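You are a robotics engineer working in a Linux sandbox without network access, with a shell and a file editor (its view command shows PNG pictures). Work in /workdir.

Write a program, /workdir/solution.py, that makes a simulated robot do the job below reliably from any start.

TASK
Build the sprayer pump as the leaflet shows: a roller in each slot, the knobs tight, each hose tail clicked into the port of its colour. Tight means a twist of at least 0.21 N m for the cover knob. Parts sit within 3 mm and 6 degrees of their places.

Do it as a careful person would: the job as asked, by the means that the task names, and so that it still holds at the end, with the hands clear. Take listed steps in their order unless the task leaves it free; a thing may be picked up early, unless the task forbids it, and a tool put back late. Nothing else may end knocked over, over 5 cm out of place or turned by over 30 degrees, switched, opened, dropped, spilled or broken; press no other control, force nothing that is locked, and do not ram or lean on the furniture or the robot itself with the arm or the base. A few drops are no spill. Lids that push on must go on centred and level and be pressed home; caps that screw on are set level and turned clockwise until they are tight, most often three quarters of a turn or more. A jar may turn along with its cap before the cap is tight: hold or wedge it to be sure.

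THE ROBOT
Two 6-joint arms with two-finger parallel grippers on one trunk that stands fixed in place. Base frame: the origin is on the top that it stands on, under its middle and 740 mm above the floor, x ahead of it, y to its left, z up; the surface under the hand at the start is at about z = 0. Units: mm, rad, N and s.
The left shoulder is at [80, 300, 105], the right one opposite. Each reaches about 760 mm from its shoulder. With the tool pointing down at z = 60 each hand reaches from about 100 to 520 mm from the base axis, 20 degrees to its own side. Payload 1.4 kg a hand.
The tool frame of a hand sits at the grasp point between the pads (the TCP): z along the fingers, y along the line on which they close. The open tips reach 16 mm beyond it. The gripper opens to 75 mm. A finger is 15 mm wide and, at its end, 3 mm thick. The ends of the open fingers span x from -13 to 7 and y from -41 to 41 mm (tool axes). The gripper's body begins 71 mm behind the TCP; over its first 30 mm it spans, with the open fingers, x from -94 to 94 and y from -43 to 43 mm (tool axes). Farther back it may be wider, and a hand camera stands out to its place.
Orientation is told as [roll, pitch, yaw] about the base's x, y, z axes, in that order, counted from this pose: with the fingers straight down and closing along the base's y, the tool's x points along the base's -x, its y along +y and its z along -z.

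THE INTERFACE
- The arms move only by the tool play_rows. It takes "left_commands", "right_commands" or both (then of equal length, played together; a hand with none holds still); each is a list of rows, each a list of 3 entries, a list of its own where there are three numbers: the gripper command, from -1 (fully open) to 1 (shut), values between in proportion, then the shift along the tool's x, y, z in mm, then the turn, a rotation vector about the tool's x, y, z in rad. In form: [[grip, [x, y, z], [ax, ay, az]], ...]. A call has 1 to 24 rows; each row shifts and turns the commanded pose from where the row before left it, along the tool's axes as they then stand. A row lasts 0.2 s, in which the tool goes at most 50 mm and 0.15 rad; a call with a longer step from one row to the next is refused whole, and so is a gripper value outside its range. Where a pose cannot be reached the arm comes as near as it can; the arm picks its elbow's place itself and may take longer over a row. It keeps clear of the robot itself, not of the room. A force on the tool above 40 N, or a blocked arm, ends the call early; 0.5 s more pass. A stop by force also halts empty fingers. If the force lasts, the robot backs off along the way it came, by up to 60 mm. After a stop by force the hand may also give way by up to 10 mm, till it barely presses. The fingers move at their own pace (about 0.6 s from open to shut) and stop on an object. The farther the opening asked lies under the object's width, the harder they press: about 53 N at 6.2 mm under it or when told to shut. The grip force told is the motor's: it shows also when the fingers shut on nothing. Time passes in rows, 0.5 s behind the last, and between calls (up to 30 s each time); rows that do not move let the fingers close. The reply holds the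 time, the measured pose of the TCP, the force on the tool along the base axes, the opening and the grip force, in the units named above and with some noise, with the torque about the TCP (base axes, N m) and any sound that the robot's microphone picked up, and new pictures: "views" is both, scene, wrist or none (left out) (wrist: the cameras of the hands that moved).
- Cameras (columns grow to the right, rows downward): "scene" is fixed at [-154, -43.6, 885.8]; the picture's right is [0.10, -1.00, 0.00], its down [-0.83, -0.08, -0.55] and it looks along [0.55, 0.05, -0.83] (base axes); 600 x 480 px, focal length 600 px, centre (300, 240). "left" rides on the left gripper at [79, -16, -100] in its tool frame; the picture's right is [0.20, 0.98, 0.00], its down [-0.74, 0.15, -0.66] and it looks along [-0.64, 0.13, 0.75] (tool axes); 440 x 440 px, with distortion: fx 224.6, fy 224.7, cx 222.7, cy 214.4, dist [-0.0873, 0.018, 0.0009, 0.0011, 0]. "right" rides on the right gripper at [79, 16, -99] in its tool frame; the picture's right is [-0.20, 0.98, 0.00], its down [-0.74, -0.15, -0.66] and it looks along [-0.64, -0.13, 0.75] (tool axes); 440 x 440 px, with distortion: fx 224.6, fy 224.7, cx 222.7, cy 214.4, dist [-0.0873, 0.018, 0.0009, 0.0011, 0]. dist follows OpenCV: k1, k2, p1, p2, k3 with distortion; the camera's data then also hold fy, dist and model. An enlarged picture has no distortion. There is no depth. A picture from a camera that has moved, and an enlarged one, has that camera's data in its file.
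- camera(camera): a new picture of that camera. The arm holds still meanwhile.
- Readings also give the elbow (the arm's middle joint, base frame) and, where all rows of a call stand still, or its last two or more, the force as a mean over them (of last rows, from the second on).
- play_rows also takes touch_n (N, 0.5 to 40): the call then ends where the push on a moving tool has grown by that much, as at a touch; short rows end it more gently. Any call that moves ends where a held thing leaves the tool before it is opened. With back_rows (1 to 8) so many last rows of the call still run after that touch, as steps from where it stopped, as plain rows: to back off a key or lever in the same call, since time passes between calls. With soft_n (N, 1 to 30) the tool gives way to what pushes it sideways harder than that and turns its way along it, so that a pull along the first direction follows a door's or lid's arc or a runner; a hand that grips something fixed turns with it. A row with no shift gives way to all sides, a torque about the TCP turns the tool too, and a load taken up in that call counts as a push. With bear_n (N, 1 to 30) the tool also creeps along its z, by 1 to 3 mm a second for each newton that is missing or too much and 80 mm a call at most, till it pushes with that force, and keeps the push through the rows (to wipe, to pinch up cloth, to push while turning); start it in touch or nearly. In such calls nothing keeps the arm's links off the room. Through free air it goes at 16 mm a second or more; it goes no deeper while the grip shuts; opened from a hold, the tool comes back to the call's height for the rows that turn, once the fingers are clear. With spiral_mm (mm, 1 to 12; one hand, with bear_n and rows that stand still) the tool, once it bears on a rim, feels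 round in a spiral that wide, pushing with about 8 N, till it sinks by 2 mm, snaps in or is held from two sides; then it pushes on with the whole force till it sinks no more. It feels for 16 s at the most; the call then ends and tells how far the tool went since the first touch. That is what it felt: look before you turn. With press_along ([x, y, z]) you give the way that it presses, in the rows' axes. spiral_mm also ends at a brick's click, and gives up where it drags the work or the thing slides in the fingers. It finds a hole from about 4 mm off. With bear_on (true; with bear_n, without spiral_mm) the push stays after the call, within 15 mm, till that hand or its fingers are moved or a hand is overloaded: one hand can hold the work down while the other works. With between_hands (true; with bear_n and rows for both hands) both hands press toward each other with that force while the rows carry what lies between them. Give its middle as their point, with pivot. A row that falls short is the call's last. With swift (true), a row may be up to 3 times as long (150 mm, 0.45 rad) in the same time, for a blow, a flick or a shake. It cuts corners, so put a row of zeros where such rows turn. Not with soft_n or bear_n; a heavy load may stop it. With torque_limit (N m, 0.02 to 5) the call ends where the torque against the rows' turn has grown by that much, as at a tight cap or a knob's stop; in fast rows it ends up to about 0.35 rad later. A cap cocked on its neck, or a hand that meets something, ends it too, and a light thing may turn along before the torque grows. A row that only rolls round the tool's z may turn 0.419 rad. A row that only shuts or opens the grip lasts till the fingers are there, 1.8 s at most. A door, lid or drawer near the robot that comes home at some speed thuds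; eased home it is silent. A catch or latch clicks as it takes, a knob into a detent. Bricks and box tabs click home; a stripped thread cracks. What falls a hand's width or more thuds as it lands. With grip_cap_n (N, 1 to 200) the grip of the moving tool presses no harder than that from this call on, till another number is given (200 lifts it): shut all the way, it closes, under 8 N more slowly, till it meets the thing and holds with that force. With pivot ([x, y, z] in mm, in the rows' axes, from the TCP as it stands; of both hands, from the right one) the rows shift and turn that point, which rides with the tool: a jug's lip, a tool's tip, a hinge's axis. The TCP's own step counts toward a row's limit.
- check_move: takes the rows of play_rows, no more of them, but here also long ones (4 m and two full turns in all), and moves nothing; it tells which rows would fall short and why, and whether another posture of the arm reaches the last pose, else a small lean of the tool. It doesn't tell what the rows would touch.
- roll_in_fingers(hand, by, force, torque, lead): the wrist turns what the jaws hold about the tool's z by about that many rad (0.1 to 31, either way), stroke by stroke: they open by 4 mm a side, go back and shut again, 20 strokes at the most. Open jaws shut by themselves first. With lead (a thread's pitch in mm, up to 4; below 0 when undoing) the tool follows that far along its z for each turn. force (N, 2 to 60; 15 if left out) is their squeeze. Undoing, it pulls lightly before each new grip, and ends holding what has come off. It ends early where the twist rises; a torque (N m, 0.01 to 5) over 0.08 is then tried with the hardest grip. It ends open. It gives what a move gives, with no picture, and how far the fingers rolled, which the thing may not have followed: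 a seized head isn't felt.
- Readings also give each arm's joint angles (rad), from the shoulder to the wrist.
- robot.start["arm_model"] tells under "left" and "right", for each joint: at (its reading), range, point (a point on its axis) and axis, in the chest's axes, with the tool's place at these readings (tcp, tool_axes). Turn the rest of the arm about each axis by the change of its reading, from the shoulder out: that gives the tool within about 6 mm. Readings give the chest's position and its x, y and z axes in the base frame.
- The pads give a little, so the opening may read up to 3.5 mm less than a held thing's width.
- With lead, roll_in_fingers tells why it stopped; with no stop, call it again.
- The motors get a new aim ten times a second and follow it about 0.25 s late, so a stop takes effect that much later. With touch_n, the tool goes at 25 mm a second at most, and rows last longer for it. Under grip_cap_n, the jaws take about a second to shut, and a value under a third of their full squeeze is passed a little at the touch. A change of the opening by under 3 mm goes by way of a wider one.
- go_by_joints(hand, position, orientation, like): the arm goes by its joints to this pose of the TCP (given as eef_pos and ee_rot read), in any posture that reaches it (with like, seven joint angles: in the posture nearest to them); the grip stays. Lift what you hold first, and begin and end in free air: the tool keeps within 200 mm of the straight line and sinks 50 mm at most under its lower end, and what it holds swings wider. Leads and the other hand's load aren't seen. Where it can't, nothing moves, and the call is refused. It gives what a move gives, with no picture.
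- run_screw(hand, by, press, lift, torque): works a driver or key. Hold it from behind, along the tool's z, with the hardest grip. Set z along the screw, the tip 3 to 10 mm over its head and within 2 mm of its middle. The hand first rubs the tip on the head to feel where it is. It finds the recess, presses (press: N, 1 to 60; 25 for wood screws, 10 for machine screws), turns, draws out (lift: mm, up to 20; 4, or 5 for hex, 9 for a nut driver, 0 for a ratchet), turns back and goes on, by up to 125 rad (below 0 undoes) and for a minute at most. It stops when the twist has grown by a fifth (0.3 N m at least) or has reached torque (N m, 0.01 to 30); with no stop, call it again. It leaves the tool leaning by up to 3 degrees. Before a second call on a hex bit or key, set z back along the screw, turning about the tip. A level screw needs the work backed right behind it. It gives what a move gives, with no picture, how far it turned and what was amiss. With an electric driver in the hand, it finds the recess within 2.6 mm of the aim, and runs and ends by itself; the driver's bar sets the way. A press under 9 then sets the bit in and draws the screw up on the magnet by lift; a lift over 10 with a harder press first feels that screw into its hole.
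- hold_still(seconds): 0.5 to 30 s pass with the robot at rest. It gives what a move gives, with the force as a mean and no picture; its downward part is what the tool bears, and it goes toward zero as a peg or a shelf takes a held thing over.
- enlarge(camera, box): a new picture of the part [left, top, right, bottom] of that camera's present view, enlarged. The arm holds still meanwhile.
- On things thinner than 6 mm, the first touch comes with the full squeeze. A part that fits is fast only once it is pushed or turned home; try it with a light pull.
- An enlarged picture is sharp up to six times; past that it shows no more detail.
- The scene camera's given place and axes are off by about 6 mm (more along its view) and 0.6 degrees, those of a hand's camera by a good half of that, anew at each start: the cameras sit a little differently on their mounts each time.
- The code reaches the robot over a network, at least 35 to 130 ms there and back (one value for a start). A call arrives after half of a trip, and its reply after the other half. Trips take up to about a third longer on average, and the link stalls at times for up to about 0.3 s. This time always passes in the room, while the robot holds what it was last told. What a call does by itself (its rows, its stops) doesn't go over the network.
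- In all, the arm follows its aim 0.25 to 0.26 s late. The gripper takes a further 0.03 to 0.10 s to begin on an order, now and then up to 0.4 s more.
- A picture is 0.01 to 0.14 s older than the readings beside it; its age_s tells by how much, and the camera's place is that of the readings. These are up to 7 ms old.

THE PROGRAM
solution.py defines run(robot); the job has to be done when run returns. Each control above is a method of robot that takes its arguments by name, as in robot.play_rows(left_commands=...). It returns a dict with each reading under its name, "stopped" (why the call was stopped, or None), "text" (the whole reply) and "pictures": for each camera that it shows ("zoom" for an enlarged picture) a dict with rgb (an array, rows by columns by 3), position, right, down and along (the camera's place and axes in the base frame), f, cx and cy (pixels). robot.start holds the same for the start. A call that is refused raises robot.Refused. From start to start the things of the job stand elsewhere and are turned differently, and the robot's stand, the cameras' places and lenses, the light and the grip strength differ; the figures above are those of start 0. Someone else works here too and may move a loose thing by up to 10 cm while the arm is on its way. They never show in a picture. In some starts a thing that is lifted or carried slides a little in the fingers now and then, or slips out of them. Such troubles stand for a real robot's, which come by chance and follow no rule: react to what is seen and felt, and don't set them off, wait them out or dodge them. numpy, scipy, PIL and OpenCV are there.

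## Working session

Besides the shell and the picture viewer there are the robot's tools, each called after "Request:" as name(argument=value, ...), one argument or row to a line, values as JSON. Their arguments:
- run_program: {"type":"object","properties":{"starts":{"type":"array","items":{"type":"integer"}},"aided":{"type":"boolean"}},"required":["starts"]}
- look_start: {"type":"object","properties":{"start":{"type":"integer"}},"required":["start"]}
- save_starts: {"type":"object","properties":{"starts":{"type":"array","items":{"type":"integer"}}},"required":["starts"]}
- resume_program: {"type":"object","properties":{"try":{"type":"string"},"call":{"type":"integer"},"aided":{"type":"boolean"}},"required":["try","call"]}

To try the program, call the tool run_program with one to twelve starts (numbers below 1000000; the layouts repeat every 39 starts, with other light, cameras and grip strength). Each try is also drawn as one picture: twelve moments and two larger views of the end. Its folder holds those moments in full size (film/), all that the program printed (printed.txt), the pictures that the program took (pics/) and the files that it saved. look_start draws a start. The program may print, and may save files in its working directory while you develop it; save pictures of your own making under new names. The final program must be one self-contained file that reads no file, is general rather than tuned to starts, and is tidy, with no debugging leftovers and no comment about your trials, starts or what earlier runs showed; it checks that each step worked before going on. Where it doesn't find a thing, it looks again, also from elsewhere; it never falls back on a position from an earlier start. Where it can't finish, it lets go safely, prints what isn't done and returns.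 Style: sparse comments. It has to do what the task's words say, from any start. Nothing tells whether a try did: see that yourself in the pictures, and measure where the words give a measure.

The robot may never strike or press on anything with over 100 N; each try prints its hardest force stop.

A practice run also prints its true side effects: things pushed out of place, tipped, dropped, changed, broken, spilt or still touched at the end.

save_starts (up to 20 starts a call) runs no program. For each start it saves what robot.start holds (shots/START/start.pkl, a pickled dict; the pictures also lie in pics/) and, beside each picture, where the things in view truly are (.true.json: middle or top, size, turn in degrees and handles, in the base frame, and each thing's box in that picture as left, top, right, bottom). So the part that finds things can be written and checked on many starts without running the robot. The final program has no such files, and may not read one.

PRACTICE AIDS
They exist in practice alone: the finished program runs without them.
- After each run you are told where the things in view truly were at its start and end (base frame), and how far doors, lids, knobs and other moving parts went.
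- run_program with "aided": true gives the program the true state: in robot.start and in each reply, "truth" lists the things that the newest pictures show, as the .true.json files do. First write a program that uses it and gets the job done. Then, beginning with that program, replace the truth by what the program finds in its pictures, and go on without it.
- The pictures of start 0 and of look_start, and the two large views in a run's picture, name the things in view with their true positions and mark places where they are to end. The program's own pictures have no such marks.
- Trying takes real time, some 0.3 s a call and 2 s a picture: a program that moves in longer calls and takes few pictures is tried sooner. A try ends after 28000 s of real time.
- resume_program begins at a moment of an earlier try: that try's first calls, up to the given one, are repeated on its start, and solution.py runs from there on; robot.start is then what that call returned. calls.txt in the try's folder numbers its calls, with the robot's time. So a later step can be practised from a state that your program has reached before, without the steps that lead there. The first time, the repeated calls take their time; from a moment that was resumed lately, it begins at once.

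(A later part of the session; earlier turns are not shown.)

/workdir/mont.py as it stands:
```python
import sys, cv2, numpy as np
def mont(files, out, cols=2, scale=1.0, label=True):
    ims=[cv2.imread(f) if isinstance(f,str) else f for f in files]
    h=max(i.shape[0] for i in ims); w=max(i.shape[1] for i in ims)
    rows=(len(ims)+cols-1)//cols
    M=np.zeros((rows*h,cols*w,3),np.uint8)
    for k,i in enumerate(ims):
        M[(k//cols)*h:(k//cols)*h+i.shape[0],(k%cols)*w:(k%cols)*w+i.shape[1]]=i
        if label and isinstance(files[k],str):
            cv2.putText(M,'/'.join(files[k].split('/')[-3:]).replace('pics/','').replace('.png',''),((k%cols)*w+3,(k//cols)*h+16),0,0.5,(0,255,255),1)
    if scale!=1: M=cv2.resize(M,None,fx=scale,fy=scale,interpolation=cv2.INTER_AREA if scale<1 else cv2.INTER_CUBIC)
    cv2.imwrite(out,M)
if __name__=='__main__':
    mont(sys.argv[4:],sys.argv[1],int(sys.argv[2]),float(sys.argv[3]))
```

```bash
cd /workdir && for s in 15 11 9; do echo "=== $s"; grep -B9 -A3 "FAIL.*slipped" runs/028_start$s/dbg.txt | cut -c1-260 | head -14; grep -A18 "FAIL.*slipped" runs/028_start$s/dbg.txt | grep -E "T (bearing|pump cover)"; done; echo; echo === 6;  grep -B12 -A3 "FAIL.*slid" runs/028_start6/dbg.txt | cut -c1-260 | head -18
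```

```text
=== 15
 431  464.7 n2  tip  -60.5 -109.9  25.8 lag   0.4  -0.6   1.4 |   0.1  -0.3   0.1 F  -0.6  -0.2   2.6 Tz -0.03 s0 1.0 w 54.2 0.0  
  fit v111 bearing (-61.31 -109.19 33.69 yaw 4.8 lean 0.08 -0.06) d [0.03 -0.25 0.34 | 0.07 0.07 -0.41] share 0.95 n 110
  LOC bearing share 0.95 n 110
 433  466.1 n3  tip  -61.7 -108.5  25.0 lag  -0.7   0.8   0.7 |   0.1  -0.1   0.2 F   1.7  -6.0   2.4 Tz -0.02 s0 1.0 w 30.5 56.1  
 434  467.3 n3  foot -63.1 -104.8  33.3 lag  -1.7   4.2  -2.4 |   0.4   0.1   0.1 F   0.5   0.6  -4.7 Tz 0.01 s0 -1.0 w 30.5 56.1  
  fit v112 bearing (-62.93 -105.65 53.32 yaw 4.9 lean 0.09 0.00) d [0.09 -0.73 0.06 | -0.43 -0.01 -0.01] share 0.97 n 103
  hold (tool frame) top [0.07 0.18 7.26] foot [ 3.82  0.25 26.9 ] vs plan [0.25 -1.62 -0.41 | -0.54 0.05 -0.58] depth 8.6 True
  HOLDT est-true [-0.72  0.91  0.32] tilt est 0.1 true 0
  RET pick None
FAIL fetch Failure('it slipped out of the fingers')
RECOVER
   T rotor [ 0.  -6.2 70. ] yaw 0.0 tilt 0 [24.0, 116.0]
   T roller [-12.7  16.5  50. ] yaw -5.0 tilt 0 [34.0, 65.0]
   T pump cover [-0.7  8.7 79. ] yaw 0.0 tilt 0 [66.0, 91.0]
   T bearing [-70.  -84.6  24. ] yaw 7.0 tilt 0 [14.0, 34.0]
=== 11
 462  520.8 n2  tip  -61.5 -109.1  25.5 lag   0.0  -0.3   1.1 |   0.1  -0.0  -0.1 F   1.0  -0.1   3.0 Tz -0.05 s0 -1.0 w 54.3 0.1  
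  fit v112 bearing (-61.23 -108.45 33.62 yaw 2.8 lean 0.04 0.17) d [-0.09 -0.32 0.24 | -0.17 0.04 -0.70] share 0.97 n 113
  LOC bearing share 0.97 n 113
 464  522.3 n3  tip  -62.3 -107.4  25.1 lag  -0.7   1.3   0.7 |   0.5   0.1  -0.2 F  -0.3   2.6   4.1 Tz -0.09 s0 -1.0 w 30.1 53.6  
 465  523.5 n3  foot -62.8 -103.2  32.5 lag  -1.5   4.9  -3.2 |   0.7   0.2  -0.0 F  -0.2   0.2  -4.8 Tz -0.07 s0 -1.0 w 30.1 54.0  
  fit v113 bearing (-63.60 -104.63 52.47 yaw 2.8 lean 0.30 -0.26) d [-0.88 -1.13 0.01 | -0.45 0.17 -0.00] share 0.96 n 102
  hold (tool frame) top [0.18 0.24 7.29] foot [ 4.03  0.34 26.91] vs plan [0.22 -1.73 -0.46 | -0.83 0.08 -0.53] depth 8.5 True
  HOLDT est-true [-1.43  1.97  0.47] tilt est 0.4 true 0
  RET pick None
FAIL fetch Failure('it slipped out of the fingers')
RECOVER
   T rotor [ 0.  -6.2 70. ] yaw 2.0 tilt 0 [24.0, 116.0]
   T roller [-16.3  18.6  50. ] yaw 289.0 tilt 0 [34.0, 65.0]
   T pump cover [-0.7  8.7 79. ] yaw 0.0 tilt 0 [66.0, 91.0]
   T bearing [-75.  -92.4  24. ] yaw 5.0 tilt 0 [14.0, 34.0]
=== 9
  fit v107 cover (205.34 45.02 52.39 yaw 0.1 lean -0.06 -0.46) d [-0.08 0.11 -0.15 | 0.46 -0.06 -0.00] share 0.86 n 176
  fit v107 cover (205.42 45.19 52.25 yaw 5.7 lean -0.42 -0.46) d [0.03 0.28 -0.29 | 0.42 -0.47 -0.09] share 0.61 n 127
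  LOC cover share 0.86 n 176
 407  466.0 n3  tip  205.4  43.6  41.9 lag  -0.0  -1.3   0.3 |  -0.0  -0.1  -0.0 F   5.0  10.0   2.0 Tz 0.03 s0 1.0 w 45.3 52.9  
 408  467.2 n3  foot 205.9  45.3  48.3 lag   0.5   0.1  -1.1 |   0.4  -0.2  -0.2 F  -2.2  -5.3  -5.8 Tz 0.06 s0 0.2 w 45.3 53.1  
  fit v108 cover (206.22 45.12 74.65 yaw -0.1 lean -0.06 -0.84) d [0.37 0.01 1.31 | 0.47 0.16 0.08] share 0.89 n 173
  hold (tool frame) top [-3.74 -0.09  6.17] foot [ 2.08  0.06 30.48] vs plan [0.42 1.23 -0.56 | 0.38 0.25 0.04] depth 10.4 True
  HOLDT est-true [0.49 0.61 1.35] tilt est 0.8 true 0
  RET pick None
FAIL fetch Failure('it slipped out of the fingers')
RECOVER
   T rotor [-0.7 -5.4 70. ] yaw -1.0 tilt 0 [24.0, 116.0]
   T roller [-12.7  15.1  50. ] yaw -8.0 tilt 0 [34.0, 65.0]
   T pump cover [205.1  57.5  39. ] yaw -4.0 tilt 0 [26.0, 51.0]
   T bearing [ -60.1 -110.1   24. ] yaw 0.0 tilt 0 [14.0, 34.0]

=== 6
  fit v194 tail (69.61 -108.34 71.68 yaw -0.4 lean 0.06 0.19) d [0.18 0.16 -0.10 | -0.19 0.06 0.34] share 0.89 n 66
  fit v194 tail (69.61 -108.25 71.61 yaw -0.3 lean 0.07 0.25) d [0.20 0.23 -0.17 | -0.25 0.08 -5.28] share 0.89 n 65
  LOC tail share 0.89 n 66
 951 1350.6 n3  tip   69.0 -108.7  44.6 lag   0.0  -0.3  -0.2 |   0.3  -0.1   0.1 F   0.1   3.5   0.3 Tz 0.08 s0 -0.2 w 14.8 51.7  
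 952 1351.8 n3  foot  71.0 -104.5  33.5 lag   1.2   3.1  -2.2 |   0.9  -0.2  -0.2 F   0.4   1.2  -4.3 Tz 0.05 s0 -1.0 w 14.8 52.2  
  fit v195 whole_tail (70.51 -105.32 91.61 yaw -0.9 lean -0.10 -0.92) d [-0.32 0.06 0.09 | -0.01 0.07 -0.27] share 0.08 n 5
  fit v195 whole_tail (69.69 -103.08 82.40 yaw 2.5 lean 0.61 6.36) d [-0.47 -3.35 2.99 | 1.19 -0.49 3.17] share 0.87 n 61
  fit v195 whole_tail (69.71 -103.45 82.77 yaw 2.6 lean 0.65 6.15) d [-0.39 0.60 -2.63 | 1.40 -0.45 3.27] share 0.86 n 60
  fit v195 whole_tail (69.69 -103.64 82.98 yaw 2.6 lean 0.64 6.02) d [-0.02 6.86 -2.56 | -6.95 0.93 3.23] share 0.84 n 59
  fit v195 whole_tail (69.99 -115.68 81.54 yaw 0.8 lean 0.84 -7.72) d [1.54 -0.00 3.34 | -1.68 2.25 1.13] share 0.49 n 35
  hold (tool frame) top [-3.72  0.46 -1.55] foot [ 7.47  0.18 55.36] vs plan [-0.11 2.70 -9.26 | -7.63 0.97 3.54] depth 17.9 True
  HOLDT est-true [ 0.08  1.67 -1.42] tilt est 6.4 true 6
FAIL check_hold Failure('it has slid in the fingers')
FAIL pick Failure('it has slid in the fingers')
FAIL fetch Failure('it has slid in the fingers')
FAIL fit_tail Failure('it has slid in the fingers')
RECOVER
   T rotor [-0.7 -5.4 70. ] yaw 1.0 tilt 0 [24.0, 116.0]
```

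```bash
cd /workdir && sed -n '/STEP roller 2/,$p' runs/028_start13/dbg.txt | grep -v "   T \(pump\|bear\|cover\|green\|red\|lid\|spray\|ear\|rotor\)" | cut -c1-230 | head -120
```

```text
STEP roller 2 call 163 t 185 21:38:18
PLAN roller (-215.58 -89.28 45.00 yaw -1.0 lean 0.00 0.00) -> (-12.47 -25.09 65.60 yaw -67.5 lean 0.00 0.00) tilt 0.42 swing -0.06 -0.69 room -10.9 cpu 1.3
 164  190.9 n18 tip  -212.4 -92.4  82.0 lag   3.1  -2.9  -2.9 |  -0.8  -0.5   0.5 F  -5.2   5.9   2.3 Tz 0.06 s0 -1.0 w 38.4 0.2  
  fit v46 roller (-217.20 -85.57 45.61 yaw -1.0 lean -0.07 -0.20) d [1.00 0.23 0.61 | 0.20 -0.07 0.00] share 1.00 n 37
  LOC roller share 1.00 n 37
 166  192.2 n3  tip  -214.1 -90.4  55.1 lag   3.1  -4.6   1.6 |  -0.7  -0.3   0.6 F   0.1   0.8   2.6 Tz 0.04 s0 -1.0 w 38.4 0.0  
 167  192.9 n1  tip  -216.7 -86.3  52.1 lag   0.5  -0.7  -1.4 |  -0.3  -0.1   0.2 F   5.4  -5.4  -1.6 Tz 0.08 s0 -1.0 w 38.4 0.0  
 168  193.7 n1  tip  -217.8 -85.2  52.2 lag  -0.6   0.4  -1.4 |  -0.0   0.1   0.2 F  -5.2   5.6   1.2 Tz 0.04 s0 -0.2 w 38.4 0.2  
  fit v47 roller (-216.96 -86.49 45.54 yaw -1.0 lean 0.22 -0.47) d [0.24 0.13 -0.07 | 0.47 0.22 -0.02] share 0.92 n 34
  LOC roller share 0.92 n 34
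 170  194.8 n2  tip  -217.3 -85.9  38.2 lag  -0.3   0.6   1.7 |   0.1   0.1   0.2 F   0.5   0.3   2.9 Tz 0.10 s0 -1.0 w 38.4 0.0  
 171  195.5 n1  tip  -218.7 -84.3  36.9 lag  -1.6   2.1   0.3 |   0.4   0.4   0.2 F   0.6   0.6   2.7 Tz 0.10 s0 -1.0 w 38.4 0.1  
 172  196.3 n1  tip  -217.9 -85.8  35.2 lag  -0.9   0.7  -1.4 |   0.1   0.2   0.2 F  -1.0   2.0   2.1 Tz 0.04 s0 -0.2 w 38.4 0.0  
 173  197.0 n1  tip  -216.9 -87.2  34.2 lag   0.1  -0.7  -2.4 |  -0.1   0.0   0.2 F  -5.7   5.6   1.0 Tz 0.07 s0 -0.2 w 38.4 0.0  
 174  197.8 n1  tip  -216.3 -86.6  35.2 lag   0.7  -0.2  -1.3 |   0.1   0.0   0.1 F  -3.2   4.1  -0.9 Tz 0.07 s0 -1.0 w 38.4 0.0  
  fit v48 roller (-216.43 -86.01 45.87 yaw -1.1 lean 0.27 -0.40) d [0.88 -0.55 0.33 | 0.40 0.27 -0.03] share 0.84 n 31
  LOC roller share 0.84 n 31
 176  199.3 n3  tip  -216.2 -86.6  35.7 lag   0.8  -0.2  -0.9 |   0.2   0.0   0.0 F  -5.1   5.5   0.8 Tz 0.05 s0 -1.0 w 14.4 59.0  
 177  200.4 n3  foot -218.2 -83.8  35.8 lag  -1.4   1.8  -1.2 |   0.7   0.6   0.0 F  -0.1   0.2  -3.6 Tz 0.05 s0 -1.0 w 14.4 59.5  
  fit v49 whole_roller (-216.35 -86.08 67.38 yaw -1.0 lean -0.42 -0.37) d [1.53 -1.87 0.59 | -0.32 -1.06 0.02] share 0.91 n 40
  hold (tool frame) top [-3.62 -0.03  5.7 ] foot [ 9.47 -0.28 33.8 ] vs plan [0.57 -0.69 1.88 | -0.45 -0.93 -0.04] depth 10.9 True
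  HOLDT est-true [-0.57  0.07  1.88] tilt est 0.6 true 1
  RET pick None
 179  206.0 n24 foot -14.2 -25.1 137.4 lag  -2.2   0.0  -1.1 |  -0.1   0.2   0.7 F  -3.7   7.5   3.5 Tz 0.04 s0 1.0 w 14.4 58.8  
  fit v50 whole_roller (-13.45 -23.59 167.49 yaw -66.9 lean -0.17 0.10) d [-1.10 1.14 -0.91 | 0.43 -0.12 0.00] share 0.66 n 29
  fit v50 whole_roller (-13.09 -22.54 167.41 yaw -67.0 lean 0.78 2.85) d [-2.36 1.88 -1.00 | -1.52 -2.27 -0.09] share 0.68 n 30
  fit v50 whole_roller (-13.73 -23.85 157.75 yaw -66.8 lean -3.76 -6.37) d [0.89 -0.87 0.98 | -0.53 -0.79 0.00] share 0.53 n 31
  fit v50 whole_roller (-14.80 -25.28 167.81 yaw -67.2 lean -3.42 -3.24) d [-1.99 1.32 -0.69 | -2.07 -3.55 -0.15] share 0.73 n 33
  fit v50 whole_roller (-12.55 -21.55 167.55 yaw -66.6 lean 2.81 6.88) d [-0.69 -0.22 -0.26 | 1.82 0.04 -0.03] share 0.77 n 34
  hold (tool frame) top [-7.    0.62  8.25] foot [ 9.47 -0.26 34.51] vs plan [-2.46 2.19 0.93 | -5.38 -6.17 0.04] depth 10.3 True
  HOLDT est-true [0.83 1.12 0.18] tilt est 7.5 true 1
FAIL check_hold Failure('it has slid in the fingers')
FAIL fetch Failure('it has slid in the fingers')
RECOVER
   T roller [-265.2  -35.1   30. ] yaw 0.0 tilt 0 [14.0, 45.0]
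   T roller [-215.   -35.9   30. ] yaw 0.0 tilt 0 [14.0, 45.0]
   T roller [-164.8  -35.1   30. ] yaw 0.0 tilt 0 [14.0, 45.0]
   T roller [-265.2  -87.5   30. ] yaw 0.0 tilt 0 [14.0, 45.0]
   T roller [-14.1 -24.5 152. ] yaw 294.0 tilt 1 [136.0, 167.0]
   T roller [ 10.6 -25.2  50. ] yaw -6.0 tilt 0 [34.0, 65.0]
 182  208.1 n5  foot -14.6 -23.2 162.8 lag  -0.4   1.6   0.9 |   0.8   0.2  -0.1 F   3.1  -7.5  -6.1 Tz 0.00 s0 -1.0 w 14.4 59.2  
  ANCHOR left ok [0.34 -0.41 -0.54 | 0.13 0.11 -0.11]
 184  214.1 n23 foot -213.5 -88.2  44.6 lag   2.6  -2.1  -0.2 |  -0.3  -0.3  -1.0 F  -0.7   0.5   2.3 Tz -0.08 s0 -1.0 w 14.4 59.0  
  fit v51 whole_roller (-213.58 -88.55 75.98 yaw -2.0 lean -0.38 0.29) d [0.09 -0.48 0.42 | 0.01 -0.05 0.01] share 0.91 n 41
  hold (tool frame) top [-6.47  0.59  7.63] foot [10.02 -0.34 33.87] vs plan [-1.99 1.62 1.28 | -5.36 -6.29 0.09] depth 10.5 True
  HOLDT est-true [-0.64  1.67  0.48] tilt est 0.5 true 8
 186  214.9 n1  foot -213.9 -88.4  44.4 lag   2.2  -2.3  -0.5 |  -0.2  -0.4  -0.9 F   3.0  -2.8   0.9 Tz -0.06 s0 -1.0 w 14.4 58.9  
 187  215.7 n1  foot -214.8 -87.9  41.4 lag   1.2  -1.7  -1.0 |  -0.5  -0.6  -0.8 F   4.8  -4.8  -1.9 Tz -0.04 s0 -0.2 w 14.4 58.8  
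 188  216.4 n1  foot -216.0 -86.3  39.2 lag   0.1  -0.2  -0.6 |  -0.4  -0.5  -0.8 F   4.0  -4.6  -0.2 Tz -0.08 s0 -0.2 w 14.4 58.9  
 189  217.2 n1  foot -217.2 -85.6  38.7 lag  -1.0   0.4   1.3 |  -0.2  -0.3  -0.8 F   1.3   0.2   2.7 Tz -0.08 s0 -0.2 w 14.4 59.2  
 190  218.0 n1  foot -216.5 -85.0  36.7 lag  -0.3   1.0   1.0 |  -0.2  -0.3  -0.8 F  -0.0   0.2   2.7 Tz -0.06 s0 0.2 w 14.4 59.1  
 191  218.8 n1  foot -216.6 -84.7  34.7 lag  -0.5   1.3   0.8 |  -0.1  -0.3  -0.9 F   0.7   0.4   3.1 Tz -0.07 s0 0.2 w 14.4 58.7  
 192  219.5 n1  foot -217.1 -85.3  33.2 lag  -1.0   0.7   1.2 |  -0.1  -0.3  -0.8 F   0.5  -1.3   3.2 Tz -0.05 s0 -0.2 w 14.4 59.1  
 193  220.3 n1  foot -216.3 -86.2  30.9 lag  -0.2  -0.2   1.1 |  -0.1  -0.4  -0.8 F  -0.9  -0.3   2.9 Tz -0.10 s0 0.2 w 14.4 58.4  
 194  221.0 n1  foot -215.9 -85.9  29.1 lag   0.2   0.1   1.4 |  -0.1  -0.3  -0.9 F  -0.3   0.2   4.4 Tz -0.07 s0 0.2 w 14.4 59.1  
 195  221.8 n1  foot -216.6 -86.0  27.0 lag  -0.5  -0.0   1.0 |  -0.1  -0.3  -0.8 F   0.5  -0.3   2.7 Tz -0.06 s0 -0.2 w 14.4 58.6  
 196  222.6 n1  foot -216.3 -86.4  24.5 lag  -0.2  -0.3   0.8 |  -0.2  -0.4  -0.8 F   0.5   0.5   3.6 Tz -0.03 s0 -1.0 w 14.4 58.7  
 197  223.3 n1  foot -215.8 -85.8  22.9 lag   0.4   0.2   1.2 |  -0.1  -0.3  -0.7 F   0.1  -1.0   3.2 Tz -0.09 s0 0.2 w 14.4 58.6  
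 198  224.1 n1  foot -216.6 -85.8  20.9 lag  -0.4   0.3   1.4 |  -0.1  -0.3  -0.6 F   0.3  -0.3   3.2 Tz -0.08 s0 -0.2 w 14.4 58.6  
 199  224.8 n1  foot -216.4 -85.8  19.5 lag  -0.2   0.1   2.1 |  -0.0  -0.2  -0.6 F  -2.2   1.8   6.6 Tz -0.06 s0 0.2 w 14.4 58.9  
 200  225.6 n1  foot -215.5 -86.8  16.9 lag   0.6  -0.7   0.7 |  -0.3  -0.4  -0.7 F   0.5  -0.3   2.8 Tz -0.05 s0 -1.0 w 14.4 59.1  
 201  226.3 n1  foot -215.4 -87.0  15.4 lag   0.7  -0.8   1.5 |  -0.4  -0.4  -0.7 F   2.8  -3.9   5.5 Tz -0.06 s0 -0.2 w 14.4 58.9  
 202  227.1 n1  foot -215.8 -87.3  15.1 lag   0.3  -1.1   2.7 |  -0.4  -0.4  -0.6 F   1.2  -1.0   9.9 Tz -0.04 s0 -0.2 w 14.4 59.5  
 203  227.9 n1  foot -215.7 -86.9  14.9 lag   0.3  -0.8   2.9 |  -0.3  -0.5  -0.6 F   6.8  -6.6   8.7 Tz -0.04 s0 -0.2 w 14.4 59.5  
 204  228.6 n1  foot -215.9 -86.8  14.4 lag   0.1  -0.5   3.0 |  -0.5  -0.6  -0.6 F   7.8  -8.9  12.6 Tz -0.09 s0 -0.2 w 14.4 59.0  
  RET lower -0.4298993151885213
 205  229.8 n3  foot -219.0 -84.0  12.1 lag  -2.7   2.0   0.6 |  -0.1  -0.1  -0.5 F   0.3  -0.4   2.8 Tz -0.07 s0 -0.2 w 24.4 0.1  
 206  231.4 n4  tip  -221.8 -80.0  49.2 lag  -3.5   4.5  -2.4 |   0.4   0.3   0.0 F   0.7   1.1  -3.7 Tz -0.02 s0 -1.0 w 24.4 0.1  
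  RET put_back None
 207  234.6 n13 tip  -107.8 -163.9 182.7 lag  -0.4   1.8  -2.1 |   0.6   0.1  -0.5 F  -3.0   1.6   0.5 Tz -0.06 s0 1.0 w 24.4 0.0  
  fit v52 roller (-216.77 -86.62 43.89 yaw -2.0 lean 0.01 -0.08) d [-1.68 1.71 -1.11 | 0.08 0.01 -2.01] share 0.92 n 34
SURVEY [('roller', [-166.0, -36.0]), ('roller', [-266.0, -89.0]), ('roller', [-217.0, -36.0]), ('roller', [-266.0, -38.0]), ('bearing', [-60.0, -112.0]), ('green hose tail', [9.0, -109.0]), ('red hose tail', [69.0, -109.0]), ('cov
PLAN roller (-216.77 -86.62 45.00 yaw -2.0 lean 0.00 0.00) -> (-12.47 -25.09 65.60 yaw -75.0 lean 0.00 0.00) tilt 0.42 swing 0.06 -0.69 room -10.9 cpu 1.5
 209  239.2 n11 tip  -214.0 -86.4  86.6 lag   2.6   0.3   1.6 |  -0.2  -0.5  -1.0 F  -1.3   1.0   3.3 Tz -0.10 s0 -1.0 w 38.4 0.0  
  fit v53 roller (-216.92 -85.55 45.06 yaw -2.0 lean -0.14 -0.07) d [-0.19 1.06 0.06 | 0.08 -0.14 -0.00] share 1.00 n 37
  LOC roller share 1.00 n 37
 211  240.5 n3  tip  -213.8 -86.5  54.9 lag   2.8  -0.9   1.9 |  -0.4  -0.7  -0.8 F  -0.0  -0.4   3.0 Tz -0.05 s0 -1.0 w 38.4 0.0  
 212  241.5 n1  tip  -217.4 -84.7  52.8 lag  -0.4   0.8  -0.3 |  -0.0   0.3  -0.2 F  -1.5   0.7   2.9 Tz -0.10 s0 0.2 w 38.4 0.1  
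  fit v54 roller (-216.94 -86.10 45.39 yaw -2.0 lean 0.35 -0.39) d [0.69 -0.18 0.33 | 0.37 0.36 0.03] share 0.92 n 34
  LOC roller share 0.92 n 34
 214  242.5 n2  tip  -215.7 -87.2  36.3 lag   1.2  -1.1  -0.0 |  -0.2  -0.0  -0.0 F  -0.5  -0.2   2.3 Tz -0.07 s0 -1.0 w 38.4 0.0  
 215  243.3 n1  tip  -216.7 -85.9  34.8 lag   0.3   0.3  -1.6 |  -0.1   0.1  -0.0 F   4.2  -5.0  -0.8 Tz -0.06 s0 -1.0 w 38.4 0.0  
  fit v55 roller (-217.00 -85.84 45.70 yaw -2.0 lean 0.33 -0.31) d [0.30 -0.42 0.31 | 0.29 0.34 -0.02] share 0.78 n 29
  LOC roller share 0.78 n 29
 217  244.7 n3  tip  -216.8 -85.8  34.8 lag   0.2   0.3  -1.6 |  -0.1   0.1  -0.0 F   4.7  -5.0  -0.8 Tz -0.07 s0 -1.0 w 14.5 59.4  
 218  245.9 n3  foot -220.8 -81.0  32.5 lag  -3.5   4.4  -4.3 |   0.6   0.5  -0.0 F  -0.5  -0.3  -3.9 Tz -0.05 s0 -1.0 w 14.5 59.3  
  fit v56 whole_roller (-219.20 -82.37 64.05 yaw -2.1 lean 0.01 -0.19) d [1.34 -0.94 0.62 | -0.44 -0.50 -0.03] share 1.00 n 42
  hold (tool frame) top [-3.84 -0.01  4.98] foot [ 9.06 -0.11 33.16] vs plan [0.70 -0.70 2.63 | -0.24 -0.51 0.00] depth 11.6 True
  HOLDT est-true [-0.    0.2   1.55] tilt est 0.2 true 1
  RET pick None
 221  252.3 n26 foot -14.1 -26.2 137.0 lag  -2.1  -0.9  -1.5 |  -0.3   0.2   1.0 F  -2.4   8.7   3.7 Tz 0.08 s0 1.0 w 14.5 59.4  
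  fit v57 whole_roller (-13.61 -25.18 167.67 yaw -74.1 lean 0.52 0.08) d [-0.65 0.58 -0.31 | -0.19 0.34 -0.00] share 0.71 n 30
  fit v57 whole_roller (-13.50 -25.25 167.85 yaw -74.1 lean 1.02 0.47) d [-0.98 1.11 -0.13 | -0.78 0.11 0.06] share 0.62 n 26
  fit v57 whole_roller (-12.39 -21.74 166.85 yaw -73.7 lean 3.57 8.42) d [-1.54 0.63 -0.43 | 0.64 -0.80 -0.01] share 0.83 n 35
  fit v57 whole_roller (-13.94 -24.99 157.46 yaw -73.9 lean -3.81 -7.11) d [1.17 -0.89 1.16 | -0.12 0.02 0.01] share 0.53 n 31
  fit v57 whole_roller (-14.41 -28.01 168.37 yaw -73.8 lean -0.77 -4.97) d [-0.78 1.68 0.49 | -3.64 -1.22 0.20] share 0.69 n 29
  hold (tool frame) top [-7.72  0.6   7.91] foot [ 9.26 -0.07 33.83] vs plan [-3.08 2.23 1.54 | -5.62 -7.36 0.11] depth 11.0 True
  HOLDT est-true [0.79 1.93 0.55] tilt est 9.2 true 0
FAIL check_hold Failure('it has slid in the fingers')
FAIL fetch Failure('it has slid in the fingers')
RECOVER
   T roller [-265.2  -35.1   30. ] yaw 0.0 tilt 0 [14.0, 45.0]
   T roller [-215.7  -35.1   30. ] yaw 0.0 tilt 0 [14.0, 45.0]
   T roller [-164.8  -35.1   30. ] yaw 0.0 tilt 0 [14.0, 45.0]
   T roller [-265.2  -87.5   30. ] yaw 0.0 tilt 0 [14.0, 45.0]
   T roller [-14.1 -26.  151. ] yaw 288.0 tilt 0 [136.0, 167.0]
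   T roller [ 10.6 -25.2  50. ] yaw -6.0 tilt 0 [34.0, 65.0]
 224  254.4 n5  foot -15.9 -22.2 161.9 lag  -1.4   3.8   0.6 |   0.6   0.2  -0.1 F   2.1  -6.4  -5.5 Tz -0.03 s0 0.6 w 14.5 59.6  
  ANCHOR left ok [0.28 -0.73 -0.91 | 0.13 0.05 -0.11]
 227  261.3 n25 foot -214.4 -86.1  44.7 lag   2.4  -0.1   0.0 |  -0.3  -0.2  -0.7 F  -0.2   0.2   3.8 Tz -0.05 s0 -1.0 w 14.5 58.9  
  fit v58 whole_roller (-213.59 -86.68 76.07 yaw -2.7 lean -0.43 -0.06) d [0.91 -0.75 0.40 | 0.40 -0.22 0.00] share 0.81 n 34
  hold (tool frame) top [-7.07  0.65  6.77] foot [ 9.87 -0.22 32.72] vs plan [-2.36 1.44 2.32 | -5.28 -7.54 0.23] depth 11.6 True
  HOLDT est-true [-0.63  0.8   1.57] tilt est 0.4 true 9
 229  262.1 n1  foot -213.9 -87.1  44.1 lag   2.9  -1.2  -0.9 |  -0.2  -0.3  -0.6 F   2.9  -4.3  -0.5 Tz -0.04 s0 0.2 w 14.5 59.2  
 230  262.9 n1  foot -215.1 -86.9  41.1 lag   1.7  -0.8  -1.4 |  -0.5  -0.3  -0.4 F   4.3  -4.6  -0.9 Tz -0.07 s0 -0.2 w 14.5 59.1  
 231  263.6 n1  foot -216.6 -85.6  39.6 lag   0.2   0.4  -0.4 |  -0.4  -0.3  -0.4 F   2.5  -1.2   0.4 Tz -0.04 s0 -1.0 w 14.5 58.6  
 232  264.4 n1  foot -217.4 -85.0  38.5 lag  -0.5   0.9   1.0 |  -0.3  -0.1  -0.3 F   0.9   0.9   3.3 Tz 0.00 s0 -1.0 w 14.5 58.9  
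 233  265.1 n1  foot -217.6 -85.2  37.3 lag  -0.7   0.8   1.2 |  -0.3  -0.1  -0.3 F   0.6  -0.3   3.9 Tz -0.01 s0 -1.0 w 14.5 59.2  
 234  265.9 n1  foot -216.5 -86.4  34.8 lag   0.4  -0.4   0.2 |  -0.3  -0.2  -0.3 F  -1.3   2.3   2.5 Tz -0.01 s0 -1.0 w 14.5 58.6  
 235  266.7 n1  foot -217.7 -85.6  34.1 lag  -0.8   0.3   1.8 |  -0.2  -0.1  -0.3 F   0.3  -0.2   3.7 Tz -0.04 s0 -1.0 w 14.5 58.7  
```

```bash
cd /workdir && python3 mont.py tmp/m.png 3 1 runs/028_start13/v/0{49,50,57}.jpg runs/028_start13/v/0{40,41,42}.jpg; sed -n '/STEP roller 1/,/STEP roller 2/p' runs/028_start13/dbg.txt | grep -E "fit|hold|HOLDT|RET|ERR|SEAT|PLAN" | cut -c1-200 | head -70;  sed -n '/STEP roller 2/,$p' runs/028_start13/dbg.txt | grep -E "LOC|FAIL|T roller.*\[14.0, 3" | tail -22 | cut -c1-200; grep -B6 -A3 "FAIL pick" runs/028_start10/dbg.txt | cut -c1-200
```

```text
PLAN roller (-165.73 -88.82 45.00 yaw -2.0 lean 0.00 0.00) -> (11.85 -25.52 65.60 yaw -7.5 lean 0.00 0.00) tilt 0.42 swing 0.02 0.41 room -10.9 cpu 1.0
  fit v35 roller (-166.52 -85.17 45.32 yaw -2.0 lean -0.11 -0.05) d [0.95 0.19 0.32 | 0.05 -0.11 -0.01] share 1.00 n 37
  fit v36 roller (-166.26 -85.52 44.94 yaw -2.0 lean 0.22 -0.36) d [-0.47 0.69 -0.38 | 0.35 0.23 -0.00] share 0.89 n 33
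  fit v37 roller (-166.48 -84.72 45.52 yaw -2.0 lean 0.27 -0.42) d [1.22 -1.25 0.58 | 0.41 0.28 0.01] share 0.81 n 30
  fit v38 whole_roller (-167.98 -82.72 64.58 yaw -2.0 lean -0.17 0.47) d [1.07 -2.42 0.36 | -1.07 -0.50 0.01] share 0.91 n 42
  hold (tool frame) top [-1.89 -0.02  5.75] foot [11.29  0.13 33.81] vs plan [1.51 -1.94 1.13 | -1.04 -0.45 -0.15] depth 10.1 True
  HOLDT est-true [-0.35  0.38  1.08] tilt est 0.5 true 1
  RET pick None
  fit v39 whole_roller (10.75 -24.56 169.08 yaw -7.9 lean -0.52 -0.47) d [-0.18 -0.03 -0.14 | -0.04 -0.10 -0.01] share 0.70 n 32
  fit v39 whole_roller (10.48 -24.28 169.04 yaw -7.2 lean -1.10 0.11) d [-0.49 0.21 -0.19 | -0.54 -0.75 0.69] share 0.72 n 33
  fit v39 whole_roller (12.23 -26.21 169.66 yaw -7.3 lean 2.07 -2.98) d [-0.00 0.70 0.82 | -4.71 -2.42 0.34] share 0.63 n 29
  fit v39 whole_roller (11.69 -25.84 169.05 yaw -7.5 lean 3.05 -5.52) d [-0.71 1.71 0.27 | -9.13 -6.36 -0.05] share 0.74 n 34
  fit v39 whole_roller (8.11 -21.55 168.16 yaw -6.0 lean -5.43 4.78) d [-1.38 0.17 -0.68 | 2.22 -0.48 1.57] share 0.76 n 35
  hold (tool frame) top [-1.85  0.    5.69] foot [11.36  0.13 33.73] vs plan [1.53 -2.00 1.17 | -1.06 -0.51 -0.14] depth 10.1 True
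  HOLDT est-true [ 0.28 -0.6   0.58] tilt est 0.7 true 1
  fit v40 whole_roller (12.68 -24.36 111.77 yaw -7.9 lean -0.36 -0.38) d [0.15 0.05 0.18 | 0.01 -0.29 0.00] share 1.00 n 46
  hold (tool frame) top [-1.71 -0.01  5.33] foot [11.61  0.03 33.32] vs plan [1.71 -2.21 1.44 | -1.15 -0.78 -0.15] depth 10.4 True
  HOLDT est-true [ 0.76 -0.43  1.27] tilt est 0.5 true 1
  fit v41 pump (0.28 0.61 -0.05 yaw -0.1 lean 0.11 -0.05) d [0.25 -0.67 -0.94 | -0.19 0.14 -0.11] share 0.79 n 202
  ERR roller ahead -0.94 aside 0.32 z 1.36
  RET fetch 
  fit v42 seated_rotor (-0.21 -4.02 116.82 yaw 0.2 lean 0.16 -0.20) d [-0.70 0.48 0.36 | 0.16 0.05 0.21] share 0.95 n 86
  RET lower 31.277537870379668
  fit v43 whole_roller (11.96 -26.50 106.79 yaw -7.6 lean 0.64 -0.62) d [-0.35 -0.10 -0.71 | -0.10 -0.10 0.00] share 0.91 n 42
  hold (tool frame) top [-1.91  0.04  5.74] foot [11.46  0.06 33.71] vs plan [1.45 -1.96 1.14 | -1.19 -0.87 -0.17] depth 10.1 True
  HOLDT est-true [1.18 0.32 1.3 ] tilt est 0.9 true 2
  fit v44 pump (0.66 -0.11 -0.47 yaw -0.1 lean 0.08 0.08) d [0.39 -0.71 -0.43 | -0.13 -0.02 -0.08] share 0.79 n 202
  ERR roller ahead -0.02 aside -0.55 z 1.75
  RET lower 13.326300886661329
  RET insert 
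  SEATV roller v45 merit 1.00 off [-0.7   0.91 -0.  ]
  SEAT roller 1.15
  SEATT roller est seat (11.93 -25.04 65.15 yaw -7.6 lean 0.08 0.08) true [ 10.6 -25.2  50. ] -6.0 0 [34.0, 65.0]
  LOC roller share 1.00 n 37
  LOC roller share 0.92 n 34
  LOC roller share 0.84 n 31
FAIL check_hold Failure('it has slid in the fingers')
FAIL fetch Failure('it has slid in the fingers')
  LOC roller share 1.00 n 37
  LOC roller share 0.92 n 34
  LOC roller share 0.78 n 29
FAIL check_hold Failure('it has slid in the fingers')
FAIL fetch Failure('it has slid in the fingers')
  LOC roller share 0.00 n 0
FAIL pick Failure('it is no longer where it was')
FAIL fetch Failure('it is no longer where it was')
  LOC roller share 0.39 n 15
FAIL pick Failure('it is no longer where it was')
FAIL fetch Failure('it is no longer where it was')
  LOC roller share 0.34 n 13
FAIL pick Failure('it is no longer where it was')
FAIL fetch Failure('it is no longer where it was')
  LOC roller share 0.32 n 12
FAIL pick Failure('it is no longer where it was')
FAIL fetch Failure('it is no longer where it was')
 269  325.6 n1  tip  -165.8 -31.4  38.0 lag  -0.9   2.3   2.2 |   0.3  -0.3   0.2 F   3.9  -6.6  -2.2 Tz 0.03 s0 1.0 w 38.5 0.1  
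 270  326.4 n1  tip  -166.0 -31.5  37.6 lag  -1.1   2.3   1.8 |   0.2  -0.3   0.3 F   4.1  -9.2  -3.1 Tz 0.03 s0 1.0 w 38.5 0.1  
 271  327.2 n1  tip  -162.9 -37.1  32.6 lag   1.8  -3.0  -3.2 |  -0.9  -0.9   0.3 F  -5.5   9.4   1.3 Tz -0.02 s0 1.0 w 38.5 0.0  
 272  328.0 n1  tip  -164.5 -34.3  34.8 lag   0.4  -0.4  -1.0 |  -0.3  -0.5   0.2 F   1.3  -1.6  -1.9 Tz -0.01 s0 0.2 w 38.5 0.1  
  fit v67 roller (-165.59 -33.89 45.29 yaw -0.6 lean -0.07 0.01) d [-0.28 -0.07 0.47 | -0.01 -0.07 0.00] share 0.63 n 24
  LOC roller share 0.63 n 24
FAIL pick Failure('it is no longer where it was')
FAIL fetch Failure('it is no longer where it was')
RECOVER
   T rotor [ 0.  -6.2 70. ] yaw 0.0 tilt 0 [24.0, 116.0]
--
  fit v69 roller (-165.09 -34.29 43.81 yaw -0.9 lean -0.20 -0.10) d [-1.40 1.36 -1.19 | 0.10 -0.20 0.02] share 0.66 n 25
  LOC roller share 0.66 n 25
 282  340.9 n3  tip  -163.0 -35.8  53.6 lag   2.0  -1.5   1.7 |   0.1  -0.4  -0.2 F   4.2  -7.4  -1.0 Tz -0.01 s0 1.0 w 38.5 0.0  
 283  341.6 n1  tip  -164.7 -34.2  51.3 lag   0.3   0.1  -0.6 |   0.0  -0.4  -0.1 F   4.6  -8.6  -1.8 Tz 0.00 s0 0.6 w 38.5 0.1  
  fit v70 roller (-166.30 -34.26 44.26 yaw -1.0 lean -0.08 0.00) d [-0.19 -0.31 0.45 | -0.00 -0.08 -0.01] share 0.63 n 24
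  LOC roller share 0.63 n 24
FAIL pick Failure('it is no longer where it was')
FAIL fetch Failure('it is no longer where it was')
RECOVER
   T rotor [ 0.  -6.2 70. ] yaw 0.0 tilt 0 [24.0, 116.0]
```

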